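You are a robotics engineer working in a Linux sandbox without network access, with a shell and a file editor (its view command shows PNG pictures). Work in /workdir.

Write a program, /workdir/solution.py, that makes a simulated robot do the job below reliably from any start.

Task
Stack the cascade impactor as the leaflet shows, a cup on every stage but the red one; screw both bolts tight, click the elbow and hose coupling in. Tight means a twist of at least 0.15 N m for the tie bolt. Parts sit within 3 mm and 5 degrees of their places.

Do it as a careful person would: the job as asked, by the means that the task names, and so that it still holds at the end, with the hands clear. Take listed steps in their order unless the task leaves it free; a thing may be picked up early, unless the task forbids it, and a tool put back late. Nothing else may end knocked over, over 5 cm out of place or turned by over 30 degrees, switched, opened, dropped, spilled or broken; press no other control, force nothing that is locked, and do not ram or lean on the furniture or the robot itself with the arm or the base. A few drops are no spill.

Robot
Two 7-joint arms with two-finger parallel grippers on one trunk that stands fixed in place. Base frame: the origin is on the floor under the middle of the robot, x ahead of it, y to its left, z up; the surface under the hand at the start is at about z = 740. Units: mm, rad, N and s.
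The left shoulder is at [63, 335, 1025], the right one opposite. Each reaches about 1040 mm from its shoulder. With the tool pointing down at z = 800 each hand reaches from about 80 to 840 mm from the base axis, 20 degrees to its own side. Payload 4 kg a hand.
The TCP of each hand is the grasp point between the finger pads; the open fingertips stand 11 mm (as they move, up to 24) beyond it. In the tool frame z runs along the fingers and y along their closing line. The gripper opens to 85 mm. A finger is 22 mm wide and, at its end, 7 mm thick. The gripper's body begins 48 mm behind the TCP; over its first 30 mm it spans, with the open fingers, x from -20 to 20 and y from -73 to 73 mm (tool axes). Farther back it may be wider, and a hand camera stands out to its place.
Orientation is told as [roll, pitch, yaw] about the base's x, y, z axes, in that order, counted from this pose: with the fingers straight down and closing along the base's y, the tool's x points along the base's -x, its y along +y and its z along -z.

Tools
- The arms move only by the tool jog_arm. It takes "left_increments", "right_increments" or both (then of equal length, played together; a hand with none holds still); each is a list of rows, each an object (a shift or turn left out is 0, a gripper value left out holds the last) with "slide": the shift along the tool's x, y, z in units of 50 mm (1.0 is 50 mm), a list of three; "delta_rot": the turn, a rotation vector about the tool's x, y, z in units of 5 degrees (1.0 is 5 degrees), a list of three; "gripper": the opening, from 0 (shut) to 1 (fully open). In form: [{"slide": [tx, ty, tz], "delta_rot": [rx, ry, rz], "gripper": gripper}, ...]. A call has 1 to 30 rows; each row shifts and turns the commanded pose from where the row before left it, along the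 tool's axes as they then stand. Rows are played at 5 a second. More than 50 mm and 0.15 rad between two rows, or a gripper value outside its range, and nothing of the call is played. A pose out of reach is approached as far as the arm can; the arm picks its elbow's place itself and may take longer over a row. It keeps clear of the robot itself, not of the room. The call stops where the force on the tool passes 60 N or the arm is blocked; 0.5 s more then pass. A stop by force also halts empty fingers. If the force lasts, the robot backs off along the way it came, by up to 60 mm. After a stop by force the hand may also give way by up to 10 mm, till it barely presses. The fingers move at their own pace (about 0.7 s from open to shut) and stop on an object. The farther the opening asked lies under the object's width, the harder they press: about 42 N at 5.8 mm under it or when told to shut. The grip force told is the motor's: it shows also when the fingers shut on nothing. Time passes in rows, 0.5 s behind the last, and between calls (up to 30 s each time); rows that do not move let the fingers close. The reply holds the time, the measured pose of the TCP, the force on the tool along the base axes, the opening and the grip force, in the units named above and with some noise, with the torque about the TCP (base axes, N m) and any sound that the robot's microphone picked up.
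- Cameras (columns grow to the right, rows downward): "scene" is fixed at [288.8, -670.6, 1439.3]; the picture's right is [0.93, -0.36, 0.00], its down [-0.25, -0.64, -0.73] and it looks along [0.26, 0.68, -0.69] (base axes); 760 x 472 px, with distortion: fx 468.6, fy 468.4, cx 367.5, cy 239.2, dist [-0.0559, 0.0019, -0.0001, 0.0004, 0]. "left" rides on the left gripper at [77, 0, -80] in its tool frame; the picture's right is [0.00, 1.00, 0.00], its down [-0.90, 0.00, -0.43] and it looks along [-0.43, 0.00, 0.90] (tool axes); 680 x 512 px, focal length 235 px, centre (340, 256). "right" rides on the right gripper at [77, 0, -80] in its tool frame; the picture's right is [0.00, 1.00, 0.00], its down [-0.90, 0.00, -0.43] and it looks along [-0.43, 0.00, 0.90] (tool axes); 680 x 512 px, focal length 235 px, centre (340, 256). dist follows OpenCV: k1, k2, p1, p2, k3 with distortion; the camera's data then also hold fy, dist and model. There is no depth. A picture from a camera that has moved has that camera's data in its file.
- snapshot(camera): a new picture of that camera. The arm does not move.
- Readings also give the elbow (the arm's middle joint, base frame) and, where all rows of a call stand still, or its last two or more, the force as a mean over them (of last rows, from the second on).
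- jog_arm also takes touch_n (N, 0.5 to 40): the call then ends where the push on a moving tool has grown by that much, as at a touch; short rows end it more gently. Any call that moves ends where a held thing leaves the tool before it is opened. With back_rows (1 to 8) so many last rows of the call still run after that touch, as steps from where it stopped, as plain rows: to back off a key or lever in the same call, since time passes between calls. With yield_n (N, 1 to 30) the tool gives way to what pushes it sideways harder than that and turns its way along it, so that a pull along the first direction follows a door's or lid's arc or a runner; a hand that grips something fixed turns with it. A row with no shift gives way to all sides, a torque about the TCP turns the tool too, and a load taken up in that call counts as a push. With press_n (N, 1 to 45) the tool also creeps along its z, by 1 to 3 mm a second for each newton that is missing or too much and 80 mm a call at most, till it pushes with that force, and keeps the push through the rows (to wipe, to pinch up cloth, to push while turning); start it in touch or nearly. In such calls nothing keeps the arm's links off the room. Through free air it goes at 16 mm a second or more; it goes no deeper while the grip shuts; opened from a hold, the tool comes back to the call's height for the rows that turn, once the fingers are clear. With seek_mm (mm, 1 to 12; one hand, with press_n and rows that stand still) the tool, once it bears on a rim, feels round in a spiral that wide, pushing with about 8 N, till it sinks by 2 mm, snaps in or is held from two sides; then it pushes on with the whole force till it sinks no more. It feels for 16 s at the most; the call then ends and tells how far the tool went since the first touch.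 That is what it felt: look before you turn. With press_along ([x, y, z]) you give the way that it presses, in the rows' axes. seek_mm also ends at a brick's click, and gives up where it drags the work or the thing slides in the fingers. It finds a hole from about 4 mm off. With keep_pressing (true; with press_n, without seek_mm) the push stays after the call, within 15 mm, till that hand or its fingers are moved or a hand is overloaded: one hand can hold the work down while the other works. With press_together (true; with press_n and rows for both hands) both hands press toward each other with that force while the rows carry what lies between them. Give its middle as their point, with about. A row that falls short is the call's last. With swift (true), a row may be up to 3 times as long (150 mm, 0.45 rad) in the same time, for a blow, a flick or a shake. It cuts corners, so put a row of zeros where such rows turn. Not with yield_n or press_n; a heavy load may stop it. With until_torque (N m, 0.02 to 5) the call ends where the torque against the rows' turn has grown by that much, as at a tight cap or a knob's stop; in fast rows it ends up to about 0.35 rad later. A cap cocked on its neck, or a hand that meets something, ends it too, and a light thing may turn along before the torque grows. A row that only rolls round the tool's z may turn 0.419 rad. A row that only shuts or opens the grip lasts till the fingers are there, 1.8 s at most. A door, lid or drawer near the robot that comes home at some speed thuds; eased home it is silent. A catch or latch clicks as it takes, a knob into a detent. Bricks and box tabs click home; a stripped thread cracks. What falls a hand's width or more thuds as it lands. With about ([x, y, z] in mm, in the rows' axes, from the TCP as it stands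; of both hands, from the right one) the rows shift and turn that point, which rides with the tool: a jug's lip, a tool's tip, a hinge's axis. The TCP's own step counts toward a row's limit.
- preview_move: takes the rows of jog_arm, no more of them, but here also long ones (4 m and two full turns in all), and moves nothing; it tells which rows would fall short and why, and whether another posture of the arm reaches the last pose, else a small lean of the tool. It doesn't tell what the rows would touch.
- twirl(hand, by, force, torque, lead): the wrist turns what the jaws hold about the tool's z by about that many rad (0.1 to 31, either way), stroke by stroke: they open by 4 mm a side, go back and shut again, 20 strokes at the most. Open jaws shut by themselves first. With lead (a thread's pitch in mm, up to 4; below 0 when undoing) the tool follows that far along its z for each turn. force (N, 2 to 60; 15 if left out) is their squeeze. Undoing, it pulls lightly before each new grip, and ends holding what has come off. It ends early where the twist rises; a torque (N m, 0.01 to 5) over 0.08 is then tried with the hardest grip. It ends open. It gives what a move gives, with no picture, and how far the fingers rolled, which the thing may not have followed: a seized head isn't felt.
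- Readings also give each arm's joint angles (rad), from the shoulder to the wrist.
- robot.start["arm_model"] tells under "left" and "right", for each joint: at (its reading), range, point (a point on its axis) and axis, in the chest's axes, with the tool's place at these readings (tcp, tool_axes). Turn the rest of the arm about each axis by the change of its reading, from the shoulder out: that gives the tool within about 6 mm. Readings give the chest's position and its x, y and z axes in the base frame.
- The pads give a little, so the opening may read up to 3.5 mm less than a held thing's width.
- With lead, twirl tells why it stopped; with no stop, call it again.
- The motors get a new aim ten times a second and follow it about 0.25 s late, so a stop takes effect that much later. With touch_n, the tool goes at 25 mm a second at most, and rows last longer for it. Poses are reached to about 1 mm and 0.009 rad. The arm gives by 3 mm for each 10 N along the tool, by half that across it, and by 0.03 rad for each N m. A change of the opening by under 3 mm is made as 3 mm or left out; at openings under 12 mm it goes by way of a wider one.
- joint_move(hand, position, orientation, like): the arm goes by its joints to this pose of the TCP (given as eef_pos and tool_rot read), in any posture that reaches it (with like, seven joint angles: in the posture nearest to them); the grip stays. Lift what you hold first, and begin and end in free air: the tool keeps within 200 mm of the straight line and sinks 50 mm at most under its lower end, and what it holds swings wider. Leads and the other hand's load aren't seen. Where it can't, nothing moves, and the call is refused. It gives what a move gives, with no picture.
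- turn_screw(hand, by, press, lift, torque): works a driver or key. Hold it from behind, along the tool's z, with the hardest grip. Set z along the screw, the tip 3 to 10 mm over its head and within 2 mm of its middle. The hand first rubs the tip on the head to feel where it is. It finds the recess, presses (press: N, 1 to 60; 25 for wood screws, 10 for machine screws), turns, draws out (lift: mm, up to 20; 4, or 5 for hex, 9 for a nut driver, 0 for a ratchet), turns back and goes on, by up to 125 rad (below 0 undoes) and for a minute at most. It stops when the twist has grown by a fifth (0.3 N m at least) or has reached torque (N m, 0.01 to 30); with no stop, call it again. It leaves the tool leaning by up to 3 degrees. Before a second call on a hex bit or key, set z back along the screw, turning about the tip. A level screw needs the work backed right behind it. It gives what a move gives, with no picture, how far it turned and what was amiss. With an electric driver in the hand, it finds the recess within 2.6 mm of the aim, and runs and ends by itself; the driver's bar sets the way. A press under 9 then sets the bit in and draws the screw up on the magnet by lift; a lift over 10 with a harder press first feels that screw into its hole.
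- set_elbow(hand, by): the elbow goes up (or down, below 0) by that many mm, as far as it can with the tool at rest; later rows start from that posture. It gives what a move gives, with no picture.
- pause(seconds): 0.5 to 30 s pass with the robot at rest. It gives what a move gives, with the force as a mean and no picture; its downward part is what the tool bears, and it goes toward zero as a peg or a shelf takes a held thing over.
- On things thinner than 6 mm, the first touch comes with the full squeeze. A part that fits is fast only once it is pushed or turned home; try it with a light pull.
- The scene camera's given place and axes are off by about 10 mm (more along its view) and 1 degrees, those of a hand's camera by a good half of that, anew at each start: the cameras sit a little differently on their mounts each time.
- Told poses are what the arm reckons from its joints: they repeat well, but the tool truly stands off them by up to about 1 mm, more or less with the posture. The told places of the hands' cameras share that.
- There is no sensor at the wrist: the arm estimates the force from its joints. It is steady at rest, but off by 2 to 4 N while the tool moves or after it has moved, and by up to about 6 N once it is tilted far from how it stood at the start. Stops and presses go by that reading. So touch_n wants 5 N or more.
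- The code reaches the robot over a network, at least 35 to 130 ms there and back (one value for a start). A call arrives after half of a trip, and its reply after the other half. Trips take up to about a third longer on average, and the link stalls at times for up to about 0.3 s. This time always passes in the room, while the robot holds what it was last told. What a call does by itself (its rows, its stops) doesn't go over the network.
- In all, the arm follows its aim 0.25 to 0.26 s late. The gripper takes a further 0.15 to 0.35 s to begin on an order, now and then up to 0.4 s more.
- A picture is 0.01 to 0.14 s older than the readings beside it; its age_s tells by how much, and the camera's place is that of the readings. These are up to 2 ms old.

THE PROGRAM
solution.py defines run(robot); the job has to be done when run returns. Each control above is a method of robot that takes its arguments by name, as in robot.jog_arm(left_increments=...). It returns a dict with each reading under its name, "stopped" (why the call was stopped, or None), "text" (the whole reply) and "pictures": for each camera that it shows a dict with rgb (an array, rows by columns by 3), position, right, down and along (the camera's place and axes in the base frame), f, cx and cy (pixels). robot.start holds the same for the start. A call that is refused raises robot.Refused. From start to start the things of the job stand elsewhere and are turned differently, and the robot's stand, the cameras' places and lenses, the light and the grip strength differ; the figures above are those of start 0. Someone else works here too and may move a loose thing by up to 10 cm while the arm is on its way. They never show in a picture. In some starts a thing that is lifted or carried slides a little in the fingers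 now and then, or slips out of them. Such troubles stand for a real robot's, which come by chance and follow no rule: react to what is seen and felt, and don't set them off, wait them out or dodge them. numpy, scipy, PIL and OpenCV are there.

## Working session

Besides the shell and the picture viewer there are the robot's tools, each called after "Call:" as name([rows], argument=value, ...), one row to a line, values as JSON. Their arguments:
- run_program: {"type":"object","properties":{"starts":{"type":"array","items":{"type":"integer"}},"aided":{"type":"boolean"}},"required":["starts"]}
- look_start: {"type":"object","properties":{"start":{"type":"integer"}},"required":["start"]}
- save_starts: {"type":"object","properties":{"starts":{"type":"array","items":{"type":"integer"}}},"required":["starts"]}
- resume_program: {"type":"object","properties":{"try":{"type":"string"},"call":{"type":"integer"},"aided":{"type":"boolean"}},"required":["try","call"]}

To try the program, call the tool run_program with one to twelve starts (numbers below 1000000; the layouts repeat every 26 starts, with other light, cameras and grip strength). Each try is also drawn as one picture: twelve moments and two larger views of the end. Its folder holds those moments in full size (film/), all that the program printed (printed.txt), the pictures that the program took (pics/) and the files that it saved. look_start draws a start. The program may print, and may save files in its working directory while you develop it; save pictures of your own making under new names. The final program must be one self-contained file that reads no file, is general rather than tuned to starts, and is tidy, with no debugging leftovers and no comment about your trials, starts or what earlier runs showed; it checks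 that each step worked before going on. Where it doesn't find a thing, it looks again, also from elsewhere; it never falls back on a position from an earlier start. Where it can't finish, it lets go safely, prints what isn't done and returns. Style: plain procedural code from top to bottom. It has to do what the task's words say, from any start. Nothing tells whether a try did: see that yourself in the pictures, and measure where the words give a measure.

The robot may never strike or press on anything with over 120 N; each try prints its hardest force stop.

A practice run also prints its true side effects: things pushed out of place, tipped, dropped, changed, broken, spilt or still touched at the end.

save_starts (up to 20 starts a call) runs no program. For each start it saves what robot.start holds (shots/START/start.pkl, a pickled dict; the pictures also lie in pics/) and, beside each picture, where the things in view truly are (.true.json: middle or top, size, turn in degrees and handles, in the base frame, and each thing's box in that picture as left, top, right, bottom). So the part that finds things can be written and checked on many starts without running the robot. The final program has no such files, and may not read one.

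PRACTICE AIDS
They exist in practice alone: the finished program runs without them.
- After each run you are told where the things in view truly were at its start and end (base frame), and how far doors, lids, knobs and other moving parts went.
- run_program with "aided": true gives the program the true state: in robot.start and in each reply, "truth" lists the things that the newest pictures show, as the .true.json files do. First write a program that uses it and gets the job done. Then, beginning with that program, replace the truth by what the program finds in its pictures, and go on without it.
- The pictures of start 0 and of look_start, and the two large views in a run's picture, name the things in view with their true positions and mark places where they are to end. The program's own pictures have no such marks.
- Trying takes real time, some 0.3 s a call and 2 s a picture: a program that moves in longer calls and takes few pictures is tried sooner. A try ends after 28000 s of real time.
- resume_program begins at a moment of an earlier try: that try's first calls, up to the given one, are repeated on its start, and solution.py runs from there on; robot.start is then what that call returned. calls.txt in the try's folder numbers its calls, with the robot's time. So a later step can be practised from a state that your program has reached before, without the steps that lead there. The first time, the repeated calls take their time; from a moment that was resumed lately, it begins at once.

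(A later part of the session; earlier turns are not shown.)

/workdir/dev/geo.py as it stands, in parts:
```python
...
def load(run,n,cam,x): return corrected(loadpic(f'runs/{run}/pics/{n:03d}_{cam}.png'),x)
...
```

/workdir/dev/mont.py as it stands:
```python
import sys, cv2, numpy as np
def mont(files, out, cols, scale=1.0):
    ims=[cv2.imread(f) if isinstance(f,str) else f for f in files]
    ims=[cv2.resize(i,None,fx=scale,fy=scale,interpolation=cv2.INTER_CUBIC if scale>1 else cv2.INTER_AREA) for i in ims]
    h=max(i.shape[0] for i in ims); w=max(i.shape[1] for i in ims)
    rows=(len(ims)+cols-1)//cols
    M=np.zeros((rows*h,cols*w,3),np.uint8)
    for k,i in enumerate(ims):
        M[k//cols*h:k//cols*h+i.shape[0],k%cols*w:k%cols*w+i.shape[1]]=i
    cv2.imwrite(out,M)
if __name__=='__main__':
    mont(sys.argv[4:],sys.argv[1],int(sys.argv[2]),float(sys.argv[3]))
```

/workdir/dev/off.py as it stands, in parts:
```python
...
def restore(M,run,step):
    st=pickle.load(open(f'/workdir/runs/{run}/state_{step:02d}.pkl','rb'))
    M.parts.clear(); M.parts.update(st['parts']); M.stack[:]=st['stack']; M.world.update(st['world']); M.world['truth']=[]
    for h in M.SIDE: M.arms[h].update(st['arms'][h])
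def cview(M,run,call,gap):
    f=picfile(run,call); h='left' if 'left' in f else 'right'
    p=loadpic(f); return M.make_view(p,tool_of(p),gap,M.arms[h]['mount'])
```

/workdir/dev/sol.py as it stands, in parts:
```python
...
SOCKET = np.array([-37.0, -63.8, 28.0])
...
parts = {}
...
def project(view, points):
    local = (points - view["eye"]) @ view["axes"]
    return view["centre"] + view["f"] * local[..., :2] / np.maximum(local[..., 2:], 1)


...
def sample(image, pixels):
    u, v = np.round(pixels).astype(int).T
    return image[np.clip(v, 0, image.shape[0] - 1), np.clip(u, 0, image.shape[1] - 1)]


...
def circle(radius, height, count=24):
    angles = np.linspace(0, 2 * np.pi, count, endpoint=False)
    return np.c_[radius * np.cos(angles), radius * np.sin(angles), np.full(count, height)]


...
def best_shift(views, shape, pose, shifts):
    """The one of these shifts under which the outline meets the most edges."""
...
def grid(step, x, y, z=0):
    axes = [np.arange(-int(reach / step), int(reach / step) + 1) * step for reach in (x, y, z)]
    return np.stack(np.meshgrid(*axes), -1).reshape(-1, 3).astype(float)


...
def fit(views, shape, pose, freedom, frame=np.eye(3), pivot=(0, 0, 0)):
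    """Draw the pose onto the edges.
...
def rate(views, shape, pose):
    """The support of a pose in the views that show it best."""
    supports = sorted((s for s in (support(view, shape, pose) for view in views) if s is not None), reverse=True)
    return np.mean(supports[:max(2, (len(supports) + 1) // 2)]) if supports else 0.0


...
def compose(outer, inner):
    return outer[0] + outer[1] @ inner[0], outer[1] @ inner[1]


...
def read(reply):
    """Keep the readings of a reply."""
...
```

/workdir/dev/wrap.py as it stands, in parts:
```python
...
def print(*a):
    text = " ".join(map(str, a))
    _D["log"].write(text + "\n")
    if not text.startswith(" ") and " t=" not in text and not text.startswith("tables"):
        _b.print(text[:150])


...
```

View /workdir/view/a.png

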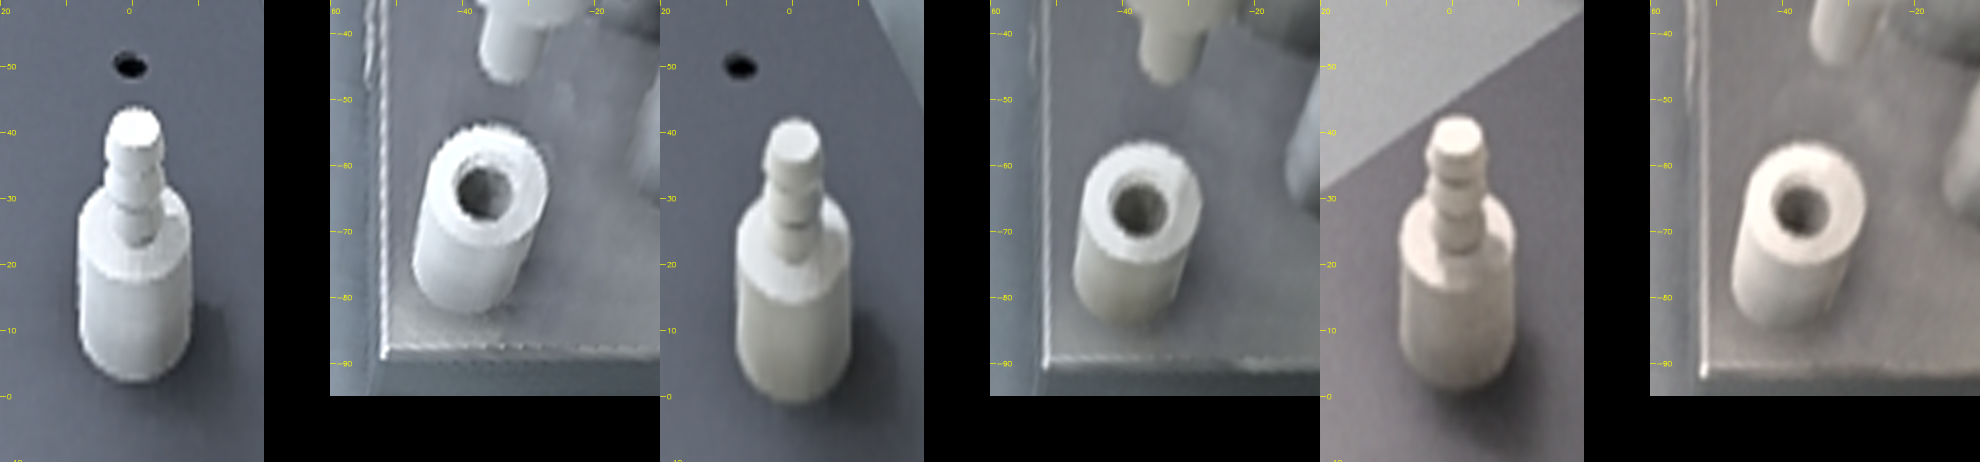

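```bash
cd /workdir && sed -n '/== step 1 /,/== step 2 /p' runs/019_start1/log.txt | grep -v "^      err\|load slid" | cut -c1-150 | head -12; sed -n '/== step 11/,$p' runs/019_start1/log.txt | grep -v "^      err\|load slid" | cut -c1-150 | head -16; echo; sed -n '/== step 1 /,/== step 2 /p' runs/019_start12/log.txt | grep -v "^      err\|load slid" | cut -c1-150 | head -12; grep -h -B2 "slipped" runs/019_start*/log.txt | grep -v "^--" | cut -c1-150 | sed 's/the commanded pose.*//'
```

```text
 == step 1 black call 26 real 130 cpu 26
black t=45.0 left cost 4.6 at [606.  69. 766.] [-45.  10.]
    [30] pic left gap 
    sight black r=0.52 moved [-0.4  0.4  0. ] yaw 0.0 | true err [ 0.3  0.6 -0.2] at [606.0, 68.0, 753.0] tilt 0 yaw -27.0
    end [-0.2 -0.   0.1] [-0.4  0.3  0.7]
    gap 49.5 q [ 0.4   0.89 -0.02  1.44 -0.08  0.65  0.43]
the fingers did not close on black; trying again
black t=83.5 left cost 4.6 at [605.  70. 766.] [-45.  10.]
    [37] pic left gap 
    sight black r=0.04 moved [ 3.2 -0.1  0. ] yaw 0.0 
black t=85.4 right cost 4.8 at [687.  90. 766.] [45. 15.]
    [41] pic right gap 
 == step 11 orange call 195 real 564 cpu 39
orange t=399.8 right cost 0.9 at [ 524. -143.  765.] [0. 5.]
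    [197] pic right gap 
    sight orange r=0.60 moved [-1.   0.2  0. ] yaw 0.0 | true err [-0.6 -0.  -0.2] at [524.0, -143.0, 753.0] tilt 0 yaw 88.0
    colour yellow
    [199] pic right gap 
    [201] pic right gap 
    [203] pic right gap 
    [205] pic right gap 
orange t=415.0 right cost 0.9 at [ 523. -143.  765.] [0. 5.]
    [207] pic right gap 
    sight orange r=0.54 moved [-0.7 -0.4  0. ] yaw 0.0 | true err [-0.6 -0.4 -0.2] at [524.0, -143.0, 753.0] tilt 0 yaw 88.0
    colour yellow
    [209] pic right gap 
    [211] pic right gap 
    [213] pic right gap 

 == step 1 black call 26 real 140 cpu 27
black t=44.5 left cost 5.5 at [493. 218. 765.] [-90.  10.]
    [30] pic left gap 
    sight black r=0.37 moved [-0.2  0.   0. ] yaw 0.0 | true err [ 0.1 -0.7 -1.2] at [493.0, 217.0, 753.0] tilt 0 yaw -136.0
    [32] jog_arm stopped in row 12 (left hand): the force on the tool changed by as much as was asked; the commanded pose now lies on the row's line, 
    end [ 0.2 -0.1  6.3] [ 0.8 -1.1  3.4]
the fingers met something on the way down to black; trying again
black t=81.7 left cost 5.5 at [493. 218. 765.] [-90.  10.]
    [36] pic left gap 
    sight black r=0.05 moved [ 1.6 -1.2  0. ] yaw 0.0 
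black t=83.5 left cost 5.8 at [458. 183. 765.] [-105.   10.]
    [38] pic left gap 
    [59] jog_arm stopped in row 6 (right hand): the held thing left the tool; 
    lost at [-66. -17.  95.] 30.1
cup 6 slipped out of the fingers; trying again
    [118] jog_arm stopped in row 5 (left hand): the held thing left the tool; 
    lost at [ -5. -52.  71.] 48.7
blue slipped out of the fingers; trying again
    [144] jog_arm stopped in row 4 (right hand): the held thing left the tool; 
    lost at [-1. -0. 25.] 30.1
cup 3 slipped out of the fingers; trying again
    [94] jog_arm stopped in row 4 (left hand): the held thing left the tool; 
    lost at [ 0.  1. 25.] 48.5
blue slipped out of the fingers; trying again
    [167] jog_arm stopped in row 7 (left hand): the held thing left the tool; 
    lost at [ 46. -73. 121.] 48.5
yellow slipped out of the fingers; trying again
    [65] jog_arm stopped in row 4 (right hand): the held thing left the tool; 
    lost at [-21.  -6.  95.] 48.4
purple slipped out of the fingers; trying again
    [182] jog_arm stopped in row 6 (right hand): the held thing left the tool; 
    lost at [ 36.  45. 104.] 30.8
cup 2 slipped out of the fingers; trying again
    [174] jog_arm stopped in row 4 (right hand): the held thing left the tool; 
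    lost at [ 0.  1. 26.] 30.7
cup 2 slipped out of the fingers; trying again
    [111] jog_arm stopped in row 4 (right hand): the held thing left the tool; 
    lost at [ 9. 27. 72.] 30.0
cup 5 slipped out of the fingers; trying again
```

```bash
cd /workdir && for s in 2 3 4 12 13 19 22; do sed -n '/== step 15/,/== step 17/p' runs/019_start$s/log.txt | grep "sight cone\|    end\|load steady\|sight base\|slot\|stopped" | cut -c1-125 | sed 's/true err//; s/sight //; s/moved //' | grep -v "load steady\*" | awk -v s=$s '{printf "%s", $0; if (/end/ && ++n%2==0) print ""}' | tr -s ' ' | cut -c1-330; done; grep -h "load slid\*" runs/019_start*/log.txt | cut -c1-170 | head -20
```

```text
 end [ 0.3 -0.1 -0. ] [-0.7 0.2 -1. ] cone r=0.51 [ 1.1 -0.9 0. ] yaw 0.6 | [ 1.2 -0.7 -0. ] at [650.0, 30.0, 932.0] tilt 0 yaw 90.0 base r=0.64 [ 1. -2.3 0. ] yaw -0.3 [262] jog_arm stopped in row 4 (right hand): the force on the tool changed by as much as was asked; the commanded pose no end [ 0.6 -1.1 -0. ] [-2.4 -1.6 1.1]
 end [ 0.3 -0. -0. ] [2.9 0.2 1. ] cone r=0.63 [-0.3 0.6 0. ] yaw -0.3 | [ 0.9 -0.1 -0. ] at [650.0, 30.0, 932.0] tilt 0 yaw 91.0 base r=0.52 [ 1.4 -1.6 0. ] yaw 0.1 end [ 0.9 -1.1 -0.1] [-0.3 -0.7 5. ]
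 end [-0.2 -0.2 0.5] [-0.4 -0.2 0.8] cone r=0.63 [ 1.5 -0. 0. ] yaw -0.0 | [ 0.7 0.3 -0.5] at [650.0, -20.0, 932.0] tilt 0 yaw -89.0 base r=0.63 [ 1.4 -0.9 0. ] yaw -0.5 end [ 1.1 -0.1 -0.1] [2.4 0. 5.3]
 end [-0.5 -0.4 0.1] [ 0. 0.1 -0.4] cone r=0.65 [-0.8 0. 0. ] yaw -0.2 | [ 0.9 0.3 -0.5] at [649.0, -20.0, 932.0] tilt 0 yaw -90.0 base r=0.57 [ 1.2 -0.5 0. ] yaw -0.1 [269] jog_arm stopped in row 4 (right hand): the force on the tool changed by as much as was asked; the commanded pose no end [ 0.9 -0.2 0.4] [ 0. -0.6 0.1]
 end [-0.7 -0.3 -0.2] [-0.5 -1.1 2.5] cone r=0.61 [-0.5 -0. 0. ] yaw 0.9 | [-0.6 0.5 -0.2] at [701.0, -71.0, 932.0] tilt 0 yaw 90.0 base r=0.64 [-1. -0.9 0. ] yaw 0.1 [254] jog_arm stopped in row 6 (right hand): the force on the tool changed by as much as was asked; the commanded pose no end [-1. 0.1 -0. ] [-0.7 -0.4 2.6]
 end [-0. -0.2 -0. ] [-0.8 -0.9 2.5] cone r=0.70 [0.1 0.1 0. ] yaw 1.6 | [-0.6 0.6 -0.2] at [701.0, -71.0, 932.0] tilt 0 yaw 91.0 base r=0.54 [-1. -0.7 0. ] yaw 0.2 end [-0.9 -0.4 0.2] [-3.9 0.1 7.3]
 end [ 0. -0.2 -0.4] [ 0.8 0.1 -1.2] cone r=0.62 [0.3 0.5 0. ] yaw 0.9 | [ 0.1 -0.1 -0.7] at [653.0, -70.0, 932.0] tilt 0 yaw 90.0 base r=0.54 [-0.3 -0.7 0. ] yaw 0.1 end [-0.1 0.2 0.1] [0. 0.5 4.7]
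 end [0.4 0.4 0.2] [ 1.6 1.6 -0.6] cone r=0.67 [-0.4 -0.4 0. ] yaw 3.1 | [ 0.7 -0.4 -0.7] at [652.0, -70.0, 932.0] tilt 0 yaw 93.0 base r=0.51 [ 0.5 -0.5 0. ] yaw 0.1 [311] jog_arm stopped in row 5 (right hand): the force on the tool changed by as much as was asked; the commanded pose no end [ 0.4 -0.3 -0. ] [ 1.1 -0.2 0.1]
 end [-0.3 -0.1 0.6] [0.3 0.6 1.7] cone r=0.66 [-0.4 -0. 0. ] yaw 0.6 | [-0.9 -0.4 -0. ] at [650.0, 80.0, 932.0] tilt 0 yaw 90.0 base r=0.58 [-0.4 -0.8 0. ] yaw -0.0 end [ 0.1 -0.5 -0. ] [-2.3 0. 7.3]
 end [-0.1 -0.2 0.3] [ 1.2 -0.4 -0.2] cone r=0.72 [ 0.8 -0.5 0. ] yaw 0.3 | [ 0.9 -0.9 -0. ] at [649.0, 80.0, 932.0] tilt 0 yaw 90.0 base r=0.56 [ 1.3 -1.1 0. ] yaw 0.1 end [ 0.8 -1. 0.2] [ 2.3 -2. 3.3]
 end [ 0.9 -0.2 -0.5] [0.4 1. 0.6] cone r=0.58 [-0.7 -0.8 0. ] yaw 0.6 | [-0.5 0.2 -0.3] at [650.0, -71.0, 932.0] tilt 0 yaw -90.0 base r=0.60 [-0.8 -1.5 0. ] yaw -0.0 [276] jog_arm stopped in row 5 (right hand): the force on the tool changed by as much as was asked; the commanded pose no end [-0.2 -0.6 0.1] [ 0.9 -1.5 2. ]
 end [ 0.7 -0.3 0.4] [ 0.8 -2.3 2.6] cone r=0.69 [ 0.1 -0.2 0. ] yaw -0.0 | [-0.4 -0. -0.3] at [650.0, -71.0, 932.0] tilt 0 yaw -90.0 base r=0.51 [-1. -0.8 0. ] yaw 0.0 [291] jog_arm stopped in row 6 (right hand): the force on the tool changed by as much as was asked; the commanded pose no end [-0.6 0.1 0.2] [ 1.5 -0.8 1.9]
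 end [ 0.1 0.2 -0.2] [ 1.4 -1.2 0.2] cone r=0.51 [ 0.7 -0.3 0. ] yaw 0.9 | [ 0.6 0. -0.4] at [650.0, 29.0, 932.0] tilt 0 yaw -90.0 base r=0.59 [ 0.8 -1.2 0. ] yaw -0.1 end [ 0.4 -0.2 -0. ] [-0.8 -0.8 2.8]
 end [0. 0.6 0.5] [ 1.6 0.8 -0.7] cone r=0.62 [-0.5 0.4 0. ] yaw 0.8 | [ 0.1 0.4 -0.4] at [650.0, 29.0, 932.0] tilt 0 yaw -89.0 base r=0.48 [ 0.7 -0.3 0. ] yaw 0.3 end [ 0.6 -0.3 -0.2] [ 1.8 -0.6 2.8]
    load slid* r=0.46 n=306 [-0.7 -0.7 -2.5] [0.  1.4 0. ] | true err [-1.  -0.2  0.4] at [619.0, -125.0, 804.0] tilt 1 yaw -18.0
    load slid* r=0.40 n=83 [-0.4 -0.3  5. ] [-0.   6.4 -0. ] | true err [ 1.6  4.6 -1.4] at [615.0, -133.0, 806.0] tilt 9 yaw -90.0
    load slid* r=0.45 n=73 [-2.8  0.1  6.9] [-0.  -2.4 -0. ] | true err [ 0.   1.7 -0.1] at [616.0, -135.0, 807.0] tilt 4 yaw -90.0
    load slid* r=0.63 n=278 [-0.8  0.2 -2.8] [ 0.   2.2 -0. ] | true err [-0.6 -0.2  0.1] at [594.0, 112.0, 841.0] tilt 0 yaw -176.0
    load slid* r=0.63 n=136 [-1.  -0.  -0.3] [-0.   1.1 -0.4] | true err [12.9  0.  -0.6] at [572.0, 80.0, 1008.0] tilt 0 yaw -91.0
    load slid* r=0.33 n=79 [ 7.1 -0.   3. ] [ -0.  -12.5  -0. ] | true err [-0.2 -3.2 -7.1] at [615.0, 29.0, 809.0] tilt 88 yaw 171.0
    load slid* r=0.63 n=264 [-0.5  0.3  1. ] [ 0.  -0.6 -0. ] | true err [-0.4 -0.2  0.5] at [604.0, 75.0, 825.0] tilt 0 yaw -153.0
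    load slid* r=0.24 n=79 [-0.2  0.1  4.5] [ 0.  -7.1 -0. ] | true err [-2.3 -6.6 -7.3] at [617.0, -77.0, 812.0] tilt 82 yaw 18.0
    load slid* r=0.30 n=68 [-2.8  0.1  8.6] [  0.  -10.4  -0. ] | true err [-2.7 -3.1 -7.1] at [666.0, -135.0, 815.0] tilt 48 yaw -102.0
```

```bash
cd /workdir && cat > dev/t5.py <<'EOF'
from off import *
import sol as M
def hue(views,position):
    points = position + np.concatenate([M.circle(25.5, 19), M.circle(12, 20), M.circle(21.5, 25)])
    colours = []
    for view in views:
        pixels = M.project(view, points)
        colours.append(M.sample(view["rgb"], pixels)[M.sample(view["open"], pixels).astype(bool)])
    colours = np.concatenate(colours).astype(np.float32)
    chroma = np.ptp(colours, axis=1)
    vivid = colours[chroma >= np.median(chroma)].mean(0)
    return round(float(cv2.cvtColor(vivid[None, None], cv2.COLOR_RGB2HSV)[0, 0, 0])),int(np.median(chroma)),int(vivid.max())
for s in (1,2,3,4,12,13,19,22):
    run=f'019_start{s}'; restore(M,run,1)
    calls=[int(m) for m in re.findall(r'\[(\d+)\] pic',open(f'/workdir/runs/{run}/log.txt').read())][:8]
    V=[cview(M,run,c,g) for c,g in zip(calls,(85,36)*4)]
    print(s,[(hue(V[:4],M.parts[n][0])[0],hue(V[4:],M.parts[n][0]) if n in('orange','yellow') and M.parts[n][0][1]<250 else '') if n!='black' else hue(V,M.parts[n][0]) for n in M.STAGES])
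restore(M,'019_start1',11); v=cview(M,'019_start1',197,76); print(hue([v],M.parts['orange'][0]))
cv2.imwrite('/workdir/view/a.png',v['rgb'][:,:,::-1])
EOF
cd dev; python t5.py 2>&1 | grep -v Warn | tr -d "'" | tail -12
```

```text
1 [(221, 6, 72), (268, ), (224, ), (151, ), (47, (50, 166, 212)), (23, (29, 147, 248)), (1, )]
2 [(217, 10, 140), (266, ), (223, ), (152, ), (50, ), (25, ), (0, )]
3 [(213, 6, 109), (269, ), (222, ), (144, ), (48, (52, 149, 220)), (23, ), (1, )]
4 [(216, 4, 93), (270, ), (221, ), (143, ), (47, (48, 125, 157)), (25, (25, 139, 204)), (2, )]
12 [(212, 18, 147), (259, ), (223, ), (153, ), (55, ), (25, (26, 115, 175)), (359, )]
13 [(259, 6, 143), (269, ), (223, ), (145, ), (47, (49, 146, 188)), (22, ), (2, )]
19 [(344, 4, 91), (269, ), (221, ), (147, ), (49, (50, 118, 243)), (23, ), (2, )]
22 [(219, 10, 146), (263, ), (223, ), (150, ), (52, (50, 142, 199)), (25, (22, 103, 150)), (359, )]
(40, 58, 248)
```

View /workdir/view/a.png

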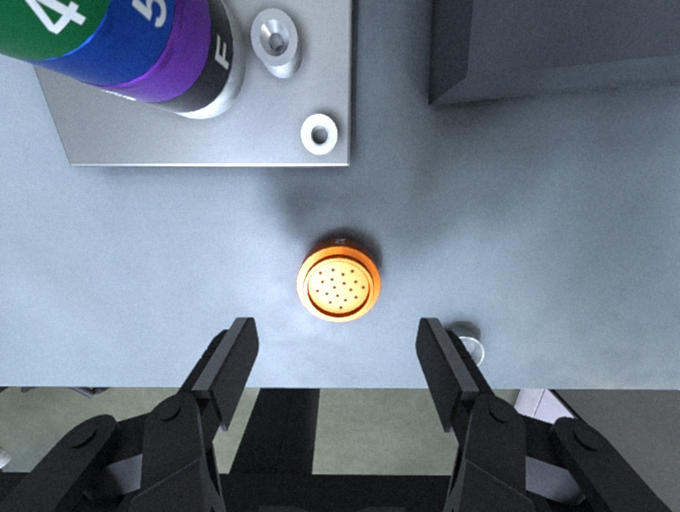

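```bash
cd /workdir && cat > dev/t6.py <<'EOF'
from off import *
import sol as M
for run in sys.argv[1:]:
    fs=sorted(glob.glob(f'/workdir/runs/{run}/state_*.pkl'))
    S=[pickle.load(open(f,'rb')) for f in fs]; log=open(f'/workdir/runs/{run}/log.txt').read()
    b0,b1=S[0]['parts']['base'][0],S[1]['parts']['base'][0]; T=np.r_[np.round(b0[0]/50)*50,np.round((b0[1]-30)/50)*50+30]
    out=[]
    for k in range(1,min(len(S),15)):
        n=S[k]['stack'][-1]
        if n in M.STAGES or n=='cone':
            seg=log.split(f'== step {k} ')[1].split('== step')[0]
            h=re.findall(r't=[\d.]+ (\w)',seg)[-1]; tl=re.findall(r'put cost.*\] \[ ?(-?\d+)\. +(-?\d+)',seg)[-1]
            l=[x for x in seg.split('\n') if f'sight {n}' in x][-1]
            mv=re.findall(r'moved \[ *(\S+) +(\S+)',l)[0]; at=re.findall(r'at \[(\S+), (\S+),',l)
            out.append(f"{h}{tl[1]} {S[k]['parts'][n][0][0]-b1[0]:+.1f}({float(mv[0]):+.1f})"+(f"T{float(at[0][0])-T[0]:+.0f}" if at else ''))
    print(run[4:],(b0[:2]-T).round(1),(b1[:2]-T).round(1),' '.join(out))
EOF
cd dev; python t6.py 019_start{1,2,3,4,12,13,19,22}
```

```text
start1 [ 0.3 -0.3] [-0.5  0.4] r15 +0.2(+0.2)T+0 l10 -0.0(-0.6)T+0 l10 +0.3(+0.3)T+0 l10 +0.4(+0.0)T+0 l15 -0.1(-0.2)T+0
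start2 [ 0.3 -0.2] [-0.3  0.3] l5 +0.6(+0.6)T+1 r20 +1.8(+0.8)T+1 l5 -0.0(-0.1)T+1 l5 +0.4(+0.4)T+1 l5 -0.1(-0.2)T+0 l5 -0.3(-0.3)T+0 l5 -0.4(-0.4)T+0 l15 +0.4(+0.4)T+0
start3 [0.8 0.2] [-0.5  0.1] l5 -0.5(-0.5)T+0 l5 -0.7(-0.7)T-1 l10 +0.1(+0.1)T+0 r25 +0.2(-0.2)T+0 r5 +1.1(+0.4)T+0 l15 +0.9(+0.6)T+0 l10 +0.8(+0.6)T+0 l20 -0.3(-0.3)T+0
start4 [ 0.3 -0.1] [0.6 0.2] l20 -0.0(-0.0)T+0 r15 -0.3(-0.3)T+1 l15 +0.8(+0.8)T+1 r20 +0.5(+0.5)T+2 l20 +0.8(+0.4)T+2 l20 +0.2(-0.6)T+1 l20 +0.2(+0.2)T+1 l25 +0.3(+0.3)T+1
start12 [ 0.  -0.8] [-0.  -0.4] l10 +0.0(+0.0)T+1 l10 +0.2(+0.2)T+1 l10 +0.6(+0.6)T+1 l10 +1.3(+0.7)T+2 l15 +2.2(+0.7)T+3 r5 +2.6(-0.1)T+3 l15 +2.7(+0.2)T+3 l20 +2.9(+0.4)T+3
start13 [ 0.7 -0.3] [-0.3 -0. ] l0 +0.2(+0.2)T+1 r10 +1.3(+0.5)T+0 l0 -0.0(-0.0)T+1 l5 +0.5(+0.5)T+1 l5 +0.3(+0.3)T+0 l5 +0.1(+0.1)T+0 l0 -0.3(-0.3)T+0 l10 -0.2(-0.2)T+0
start19 [ 0.2 -0.2] [0.4 0.3] l10 +0.1(+0.1)T+0 r15 +0.0(+0.0)T+1 l15 +0.3(+0.3)T+1 l10 -0.4(-0.5)T+0 r0 +0.1(+0.1)T+2 l15 +0.2(-0.7)T+0 l15 -0.4(-0.4)T+0 l20 -0.2(-0.2)T+0
start22 [-0.2 -0.6] [-0.4 -0.3] l10 -0.2(-0.2)T+0 l0 -0.3(-0.3)T+0 l-0 -0.5(-0.5)T+0 l5 -0.5(-0.5)T+0 l5 -0.2(-0.2)T+0 l5 +0.8(+0.8)T+1 l5 +0.6(+0.1)T+1 l10 +0.2(+0.2)T+0
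```

```bash
cd /workdir && cat > dev/t7.py <<'EOF'
from off import *
def vec(s): return np.array([float(x) for x in s.split()])
for run in sys.argv[1:]:
    log=open(f'/workdir/runs/{run}/log.txt').read().split('== step 15')[0]; R={}
    for seg in log.split('== step')[2:]:
        L=seg.split('\n'); h=re.findall(r't=[\d.]+ (\w)',seg)
        if not h: continue
        try:
            ld=[l for l in L if 'load' in l and '*' in l][-1]; i=L.index(ld)
            corr=vec(re.findall(r'n=\d+ \[(.*?)\]',ld)[0]); e1=vec(re.findall(r'true err \[(.*?)\]',ld)[0])
            sb=[l for l in L[i:] if 'sight' in l]; e2=vec(re.findall(r'true err \[(.*?)\]',sb[0])[0]); e3=vec(re.findall(r'true err \[(.*?)\]',sb[1])[0])
            end=vec(re.findall(r'end \[(.*?)\]',[l for l in L[i:] if '  end' in l][0])[0])
            pk=[l for l in L[:i] if 'sight' in l][-1]; e0=vec(re.findall(r'true err \[(.*?)\]',pk)[0])
            R.setdefault(h[-1],[]).append(np.r_[e0[:2],corr[0],e1[:2],e2[:2],end[:2],e3[:2]])
        except Exception as e: pass
    for h,r in R.items():
        m=np.mean(r,0).round(1); print(run[4:],h,len(r),'pick',m[:2],'corr',m[2],'load',m[3:5],'below',m[5:7],'end',m[7:9],'after',m[9:])
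EOF
cd dev; python t7.py 019_start{2,3,4,12,13,19,22}
```

```text
start2 r 6 pick [ 0.4 -0.9] corr 0.2 load [ 0.  -0.8] below [ 0.6 -0.4] end [0.2 0.1] after [ 0.6 -0.7]
start2 l 7 pick [-0.8  0.1] corr -0.1 load [-0.9  0.4] below [-0.4  0. ] end [ 0.  -0.2] after [-0.6  0.1]
start3 r 8 pick [0.4 0.3] corr 0.2 load [ 0.3 -0.1] below [0.7 0.2] end [0.2 0.2] after [ 0.2 -0.2]
start3 l 5 pick [-0.6  0.5] corr -0.1 load [ 0.  -0.1] below [0.1 0.3] end [0.4 0.1] after [-0.1  0.2]
start4 r 8 pick [-0.6 -0.1] corr -0.1 load [-0.5 -0.1] below [-0.3  0.5] end [0.2 0.1] after [-0.5  0. ]
start4 l 5 pick [ 0.3 -0. ] corr 0.1 load [0.2 0.1] below [0.2 0.4] end [ 0.3 -0.1] after [-0.1  0.5]
start12 r 7 pick [-0.2 -0.2] corr 0.1 load [-0.2 -0.6] below [ 0.2 -0. ] end [0.1 0.1] after [-0.1 -0.6]
start12 l 6 pick [-0.5 -0.5] corr -0.0 load [-0.5 -0.3] below [ 0.3 -0.5] end [ 0.6 -0.1] after [-0.5 -0.4]
start13 l 9 pick [-0.3 -0.3] corr 0.0 load [-0.3 -0. ] below [-0.2 -0.4] end [ 0.3 -0. ] after [-0.5 -0.2]
start13 r 4 pick [ 0.6 -0.2] corr -0.4 load [ 0.1 -0.9] below [ 0.4 -0.7] end [ 0.1 -0. ] after [ 0.6 -0.8]
start19 r 8 pick [-0.6 -0. ] corr 0.4 load [-0.7 -0.4] below [-0.5  0.1] end [ 0.2 -0. ] after [-0.5 -0.2]
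start19 l 5 pick [-0.2 -0. ] corr 0.1 load [-0.   0.5] below [0.2 0.5] end [-0.5 -0.3] after [0.1 0.7]
start22 l 8 pick [-0.2 -0.1] corr 0.1 load [-0.6 -0.1] below [-0.3 -0.3] end [ 0.1 -0.4] after [-0.7  0.1]
start22 r 5 pick [0.2 0.4] corr 0.2 load [-0.2 -0.4] below [0.4 0.2] end [0.2 0. ] after [-0.1 -0.4]
```

```bash
cd /workdir && grep -h "  twirl" runs/019_start*/log.txt | awk '{printf "%s ", $2} /torque/ && $2<0.3 {print ""}' | head -16 | tr '\n' '|'; cat > dev/t5.py <<'EOF'
from off import *
import sol as M
from scipy.optimize import minimize
D=[]
for s in (2,3,4,12,13,19,22):
    run=f'019_start{s}'; restore(M,run,20)
    t=open(f'/workdir/runs/{run}/log.txt').read().split('== step 20')[1]
    c=[int(m) for m in re.findall(r'\[(\d+)\] pic',t)]
    v=cview(M,run,c[0],36); w=cview(M,run,c[1],16.5)
    D.append((v,M.parts['coupling'],w,M.compose(M.parts['base'],(np.r_[M.SOCKET[:2],0],np.eye(3)))))
def coup(p): 
    R,top,r,H,rb=p
    return dict(rings=[(0,0,R,top),(0,0,r,H),(0,0,R,10)],rods=[(0,0,R,10,top),(0,0,rb,top,H-2)])
def sock(p):
    R,r,b=p
    return dict(rings=[(0,0,R,28),(0,0,r,28),(0,0,R,b)],rods=[(0,0,R,b,28)])
def score(sh,i,j,show=False):
    out=[]
    for d in D:
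        pose=M.fit([d[i]],sh,M.best_shift([d[i]],sh,d[j],M.grid(1.0,5,5)),(3,3,0,0,0,0)); out.append(M.rate([d[i]],sh,pose))
        if show: print(round(out[-1],2),(pose[0]-d[j][0]).round(1)[:2],end=' ')
    return np.mean(out)
for f,p,i in ((coup,[8.5,25,3.7,40,4.1],0),(sock,[9,4.3,13],2)):
    best=score(f(p),i,i+1)
    for step in (0.4,0.2):
        for k in range(len(p)):
            for sg in (1,-1):
                while True:
                    q=list(p); q[k]+=sg*step; sc=score(f(q),i,i+1)
                    if sc>best+1e-3: best,p=sc,q
                    else: break
    print('\n',np.round(p,1),best); score(f(p),i,i+1,True)
EOF
cd dev; python t5.py
```

```text
15.359 12.566 9.756 0.035 |15.533 12.566 9.756 0.017 |15.533 15.708 6.493 0.017 |15.359 15.708 6.51 0.017 |15.533 15.533 6.493 0.0 |15.533 12.566 9.442 0.017 |15.533 12.566 9.652 0.017 |15.533 15.533 6.51 0.0 |15.533 12.566 9.652 0.017 |15.359 12.566 9.652 0.017 |15.359 12.566 9.652 0.017 |15.533 12.566 9.652 0.017 |15.359 15.708 6.51 0.017 |15.359 15.708 6.51 0.035 |
 [ 8.7 24.4  3.7 39.4  4.5] 0.7196043429508373
0.72 [ 0.7 -1.7] 0.75 [ 0.5 -0.1] 0.73 [-0.1 -0.2] 0.71 [-0.4  2.8] 0.75 [-0.   1.7] 0.68 [0.2 0.3] 0.69 [ 0.4 -0.3] 
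 [ 9.   4.3 13. ] 0.5946066176058776
0.58 [ 1.3 -1.9] 0.62 [-0.1  0.3] 0.63 [-0.4 -2.3] 0.6 [0.2 1.5] 0.6 [1.1 0.4] 0.59 [ 0.2 -2.3] 0.53 [0.9 1. ] 
```

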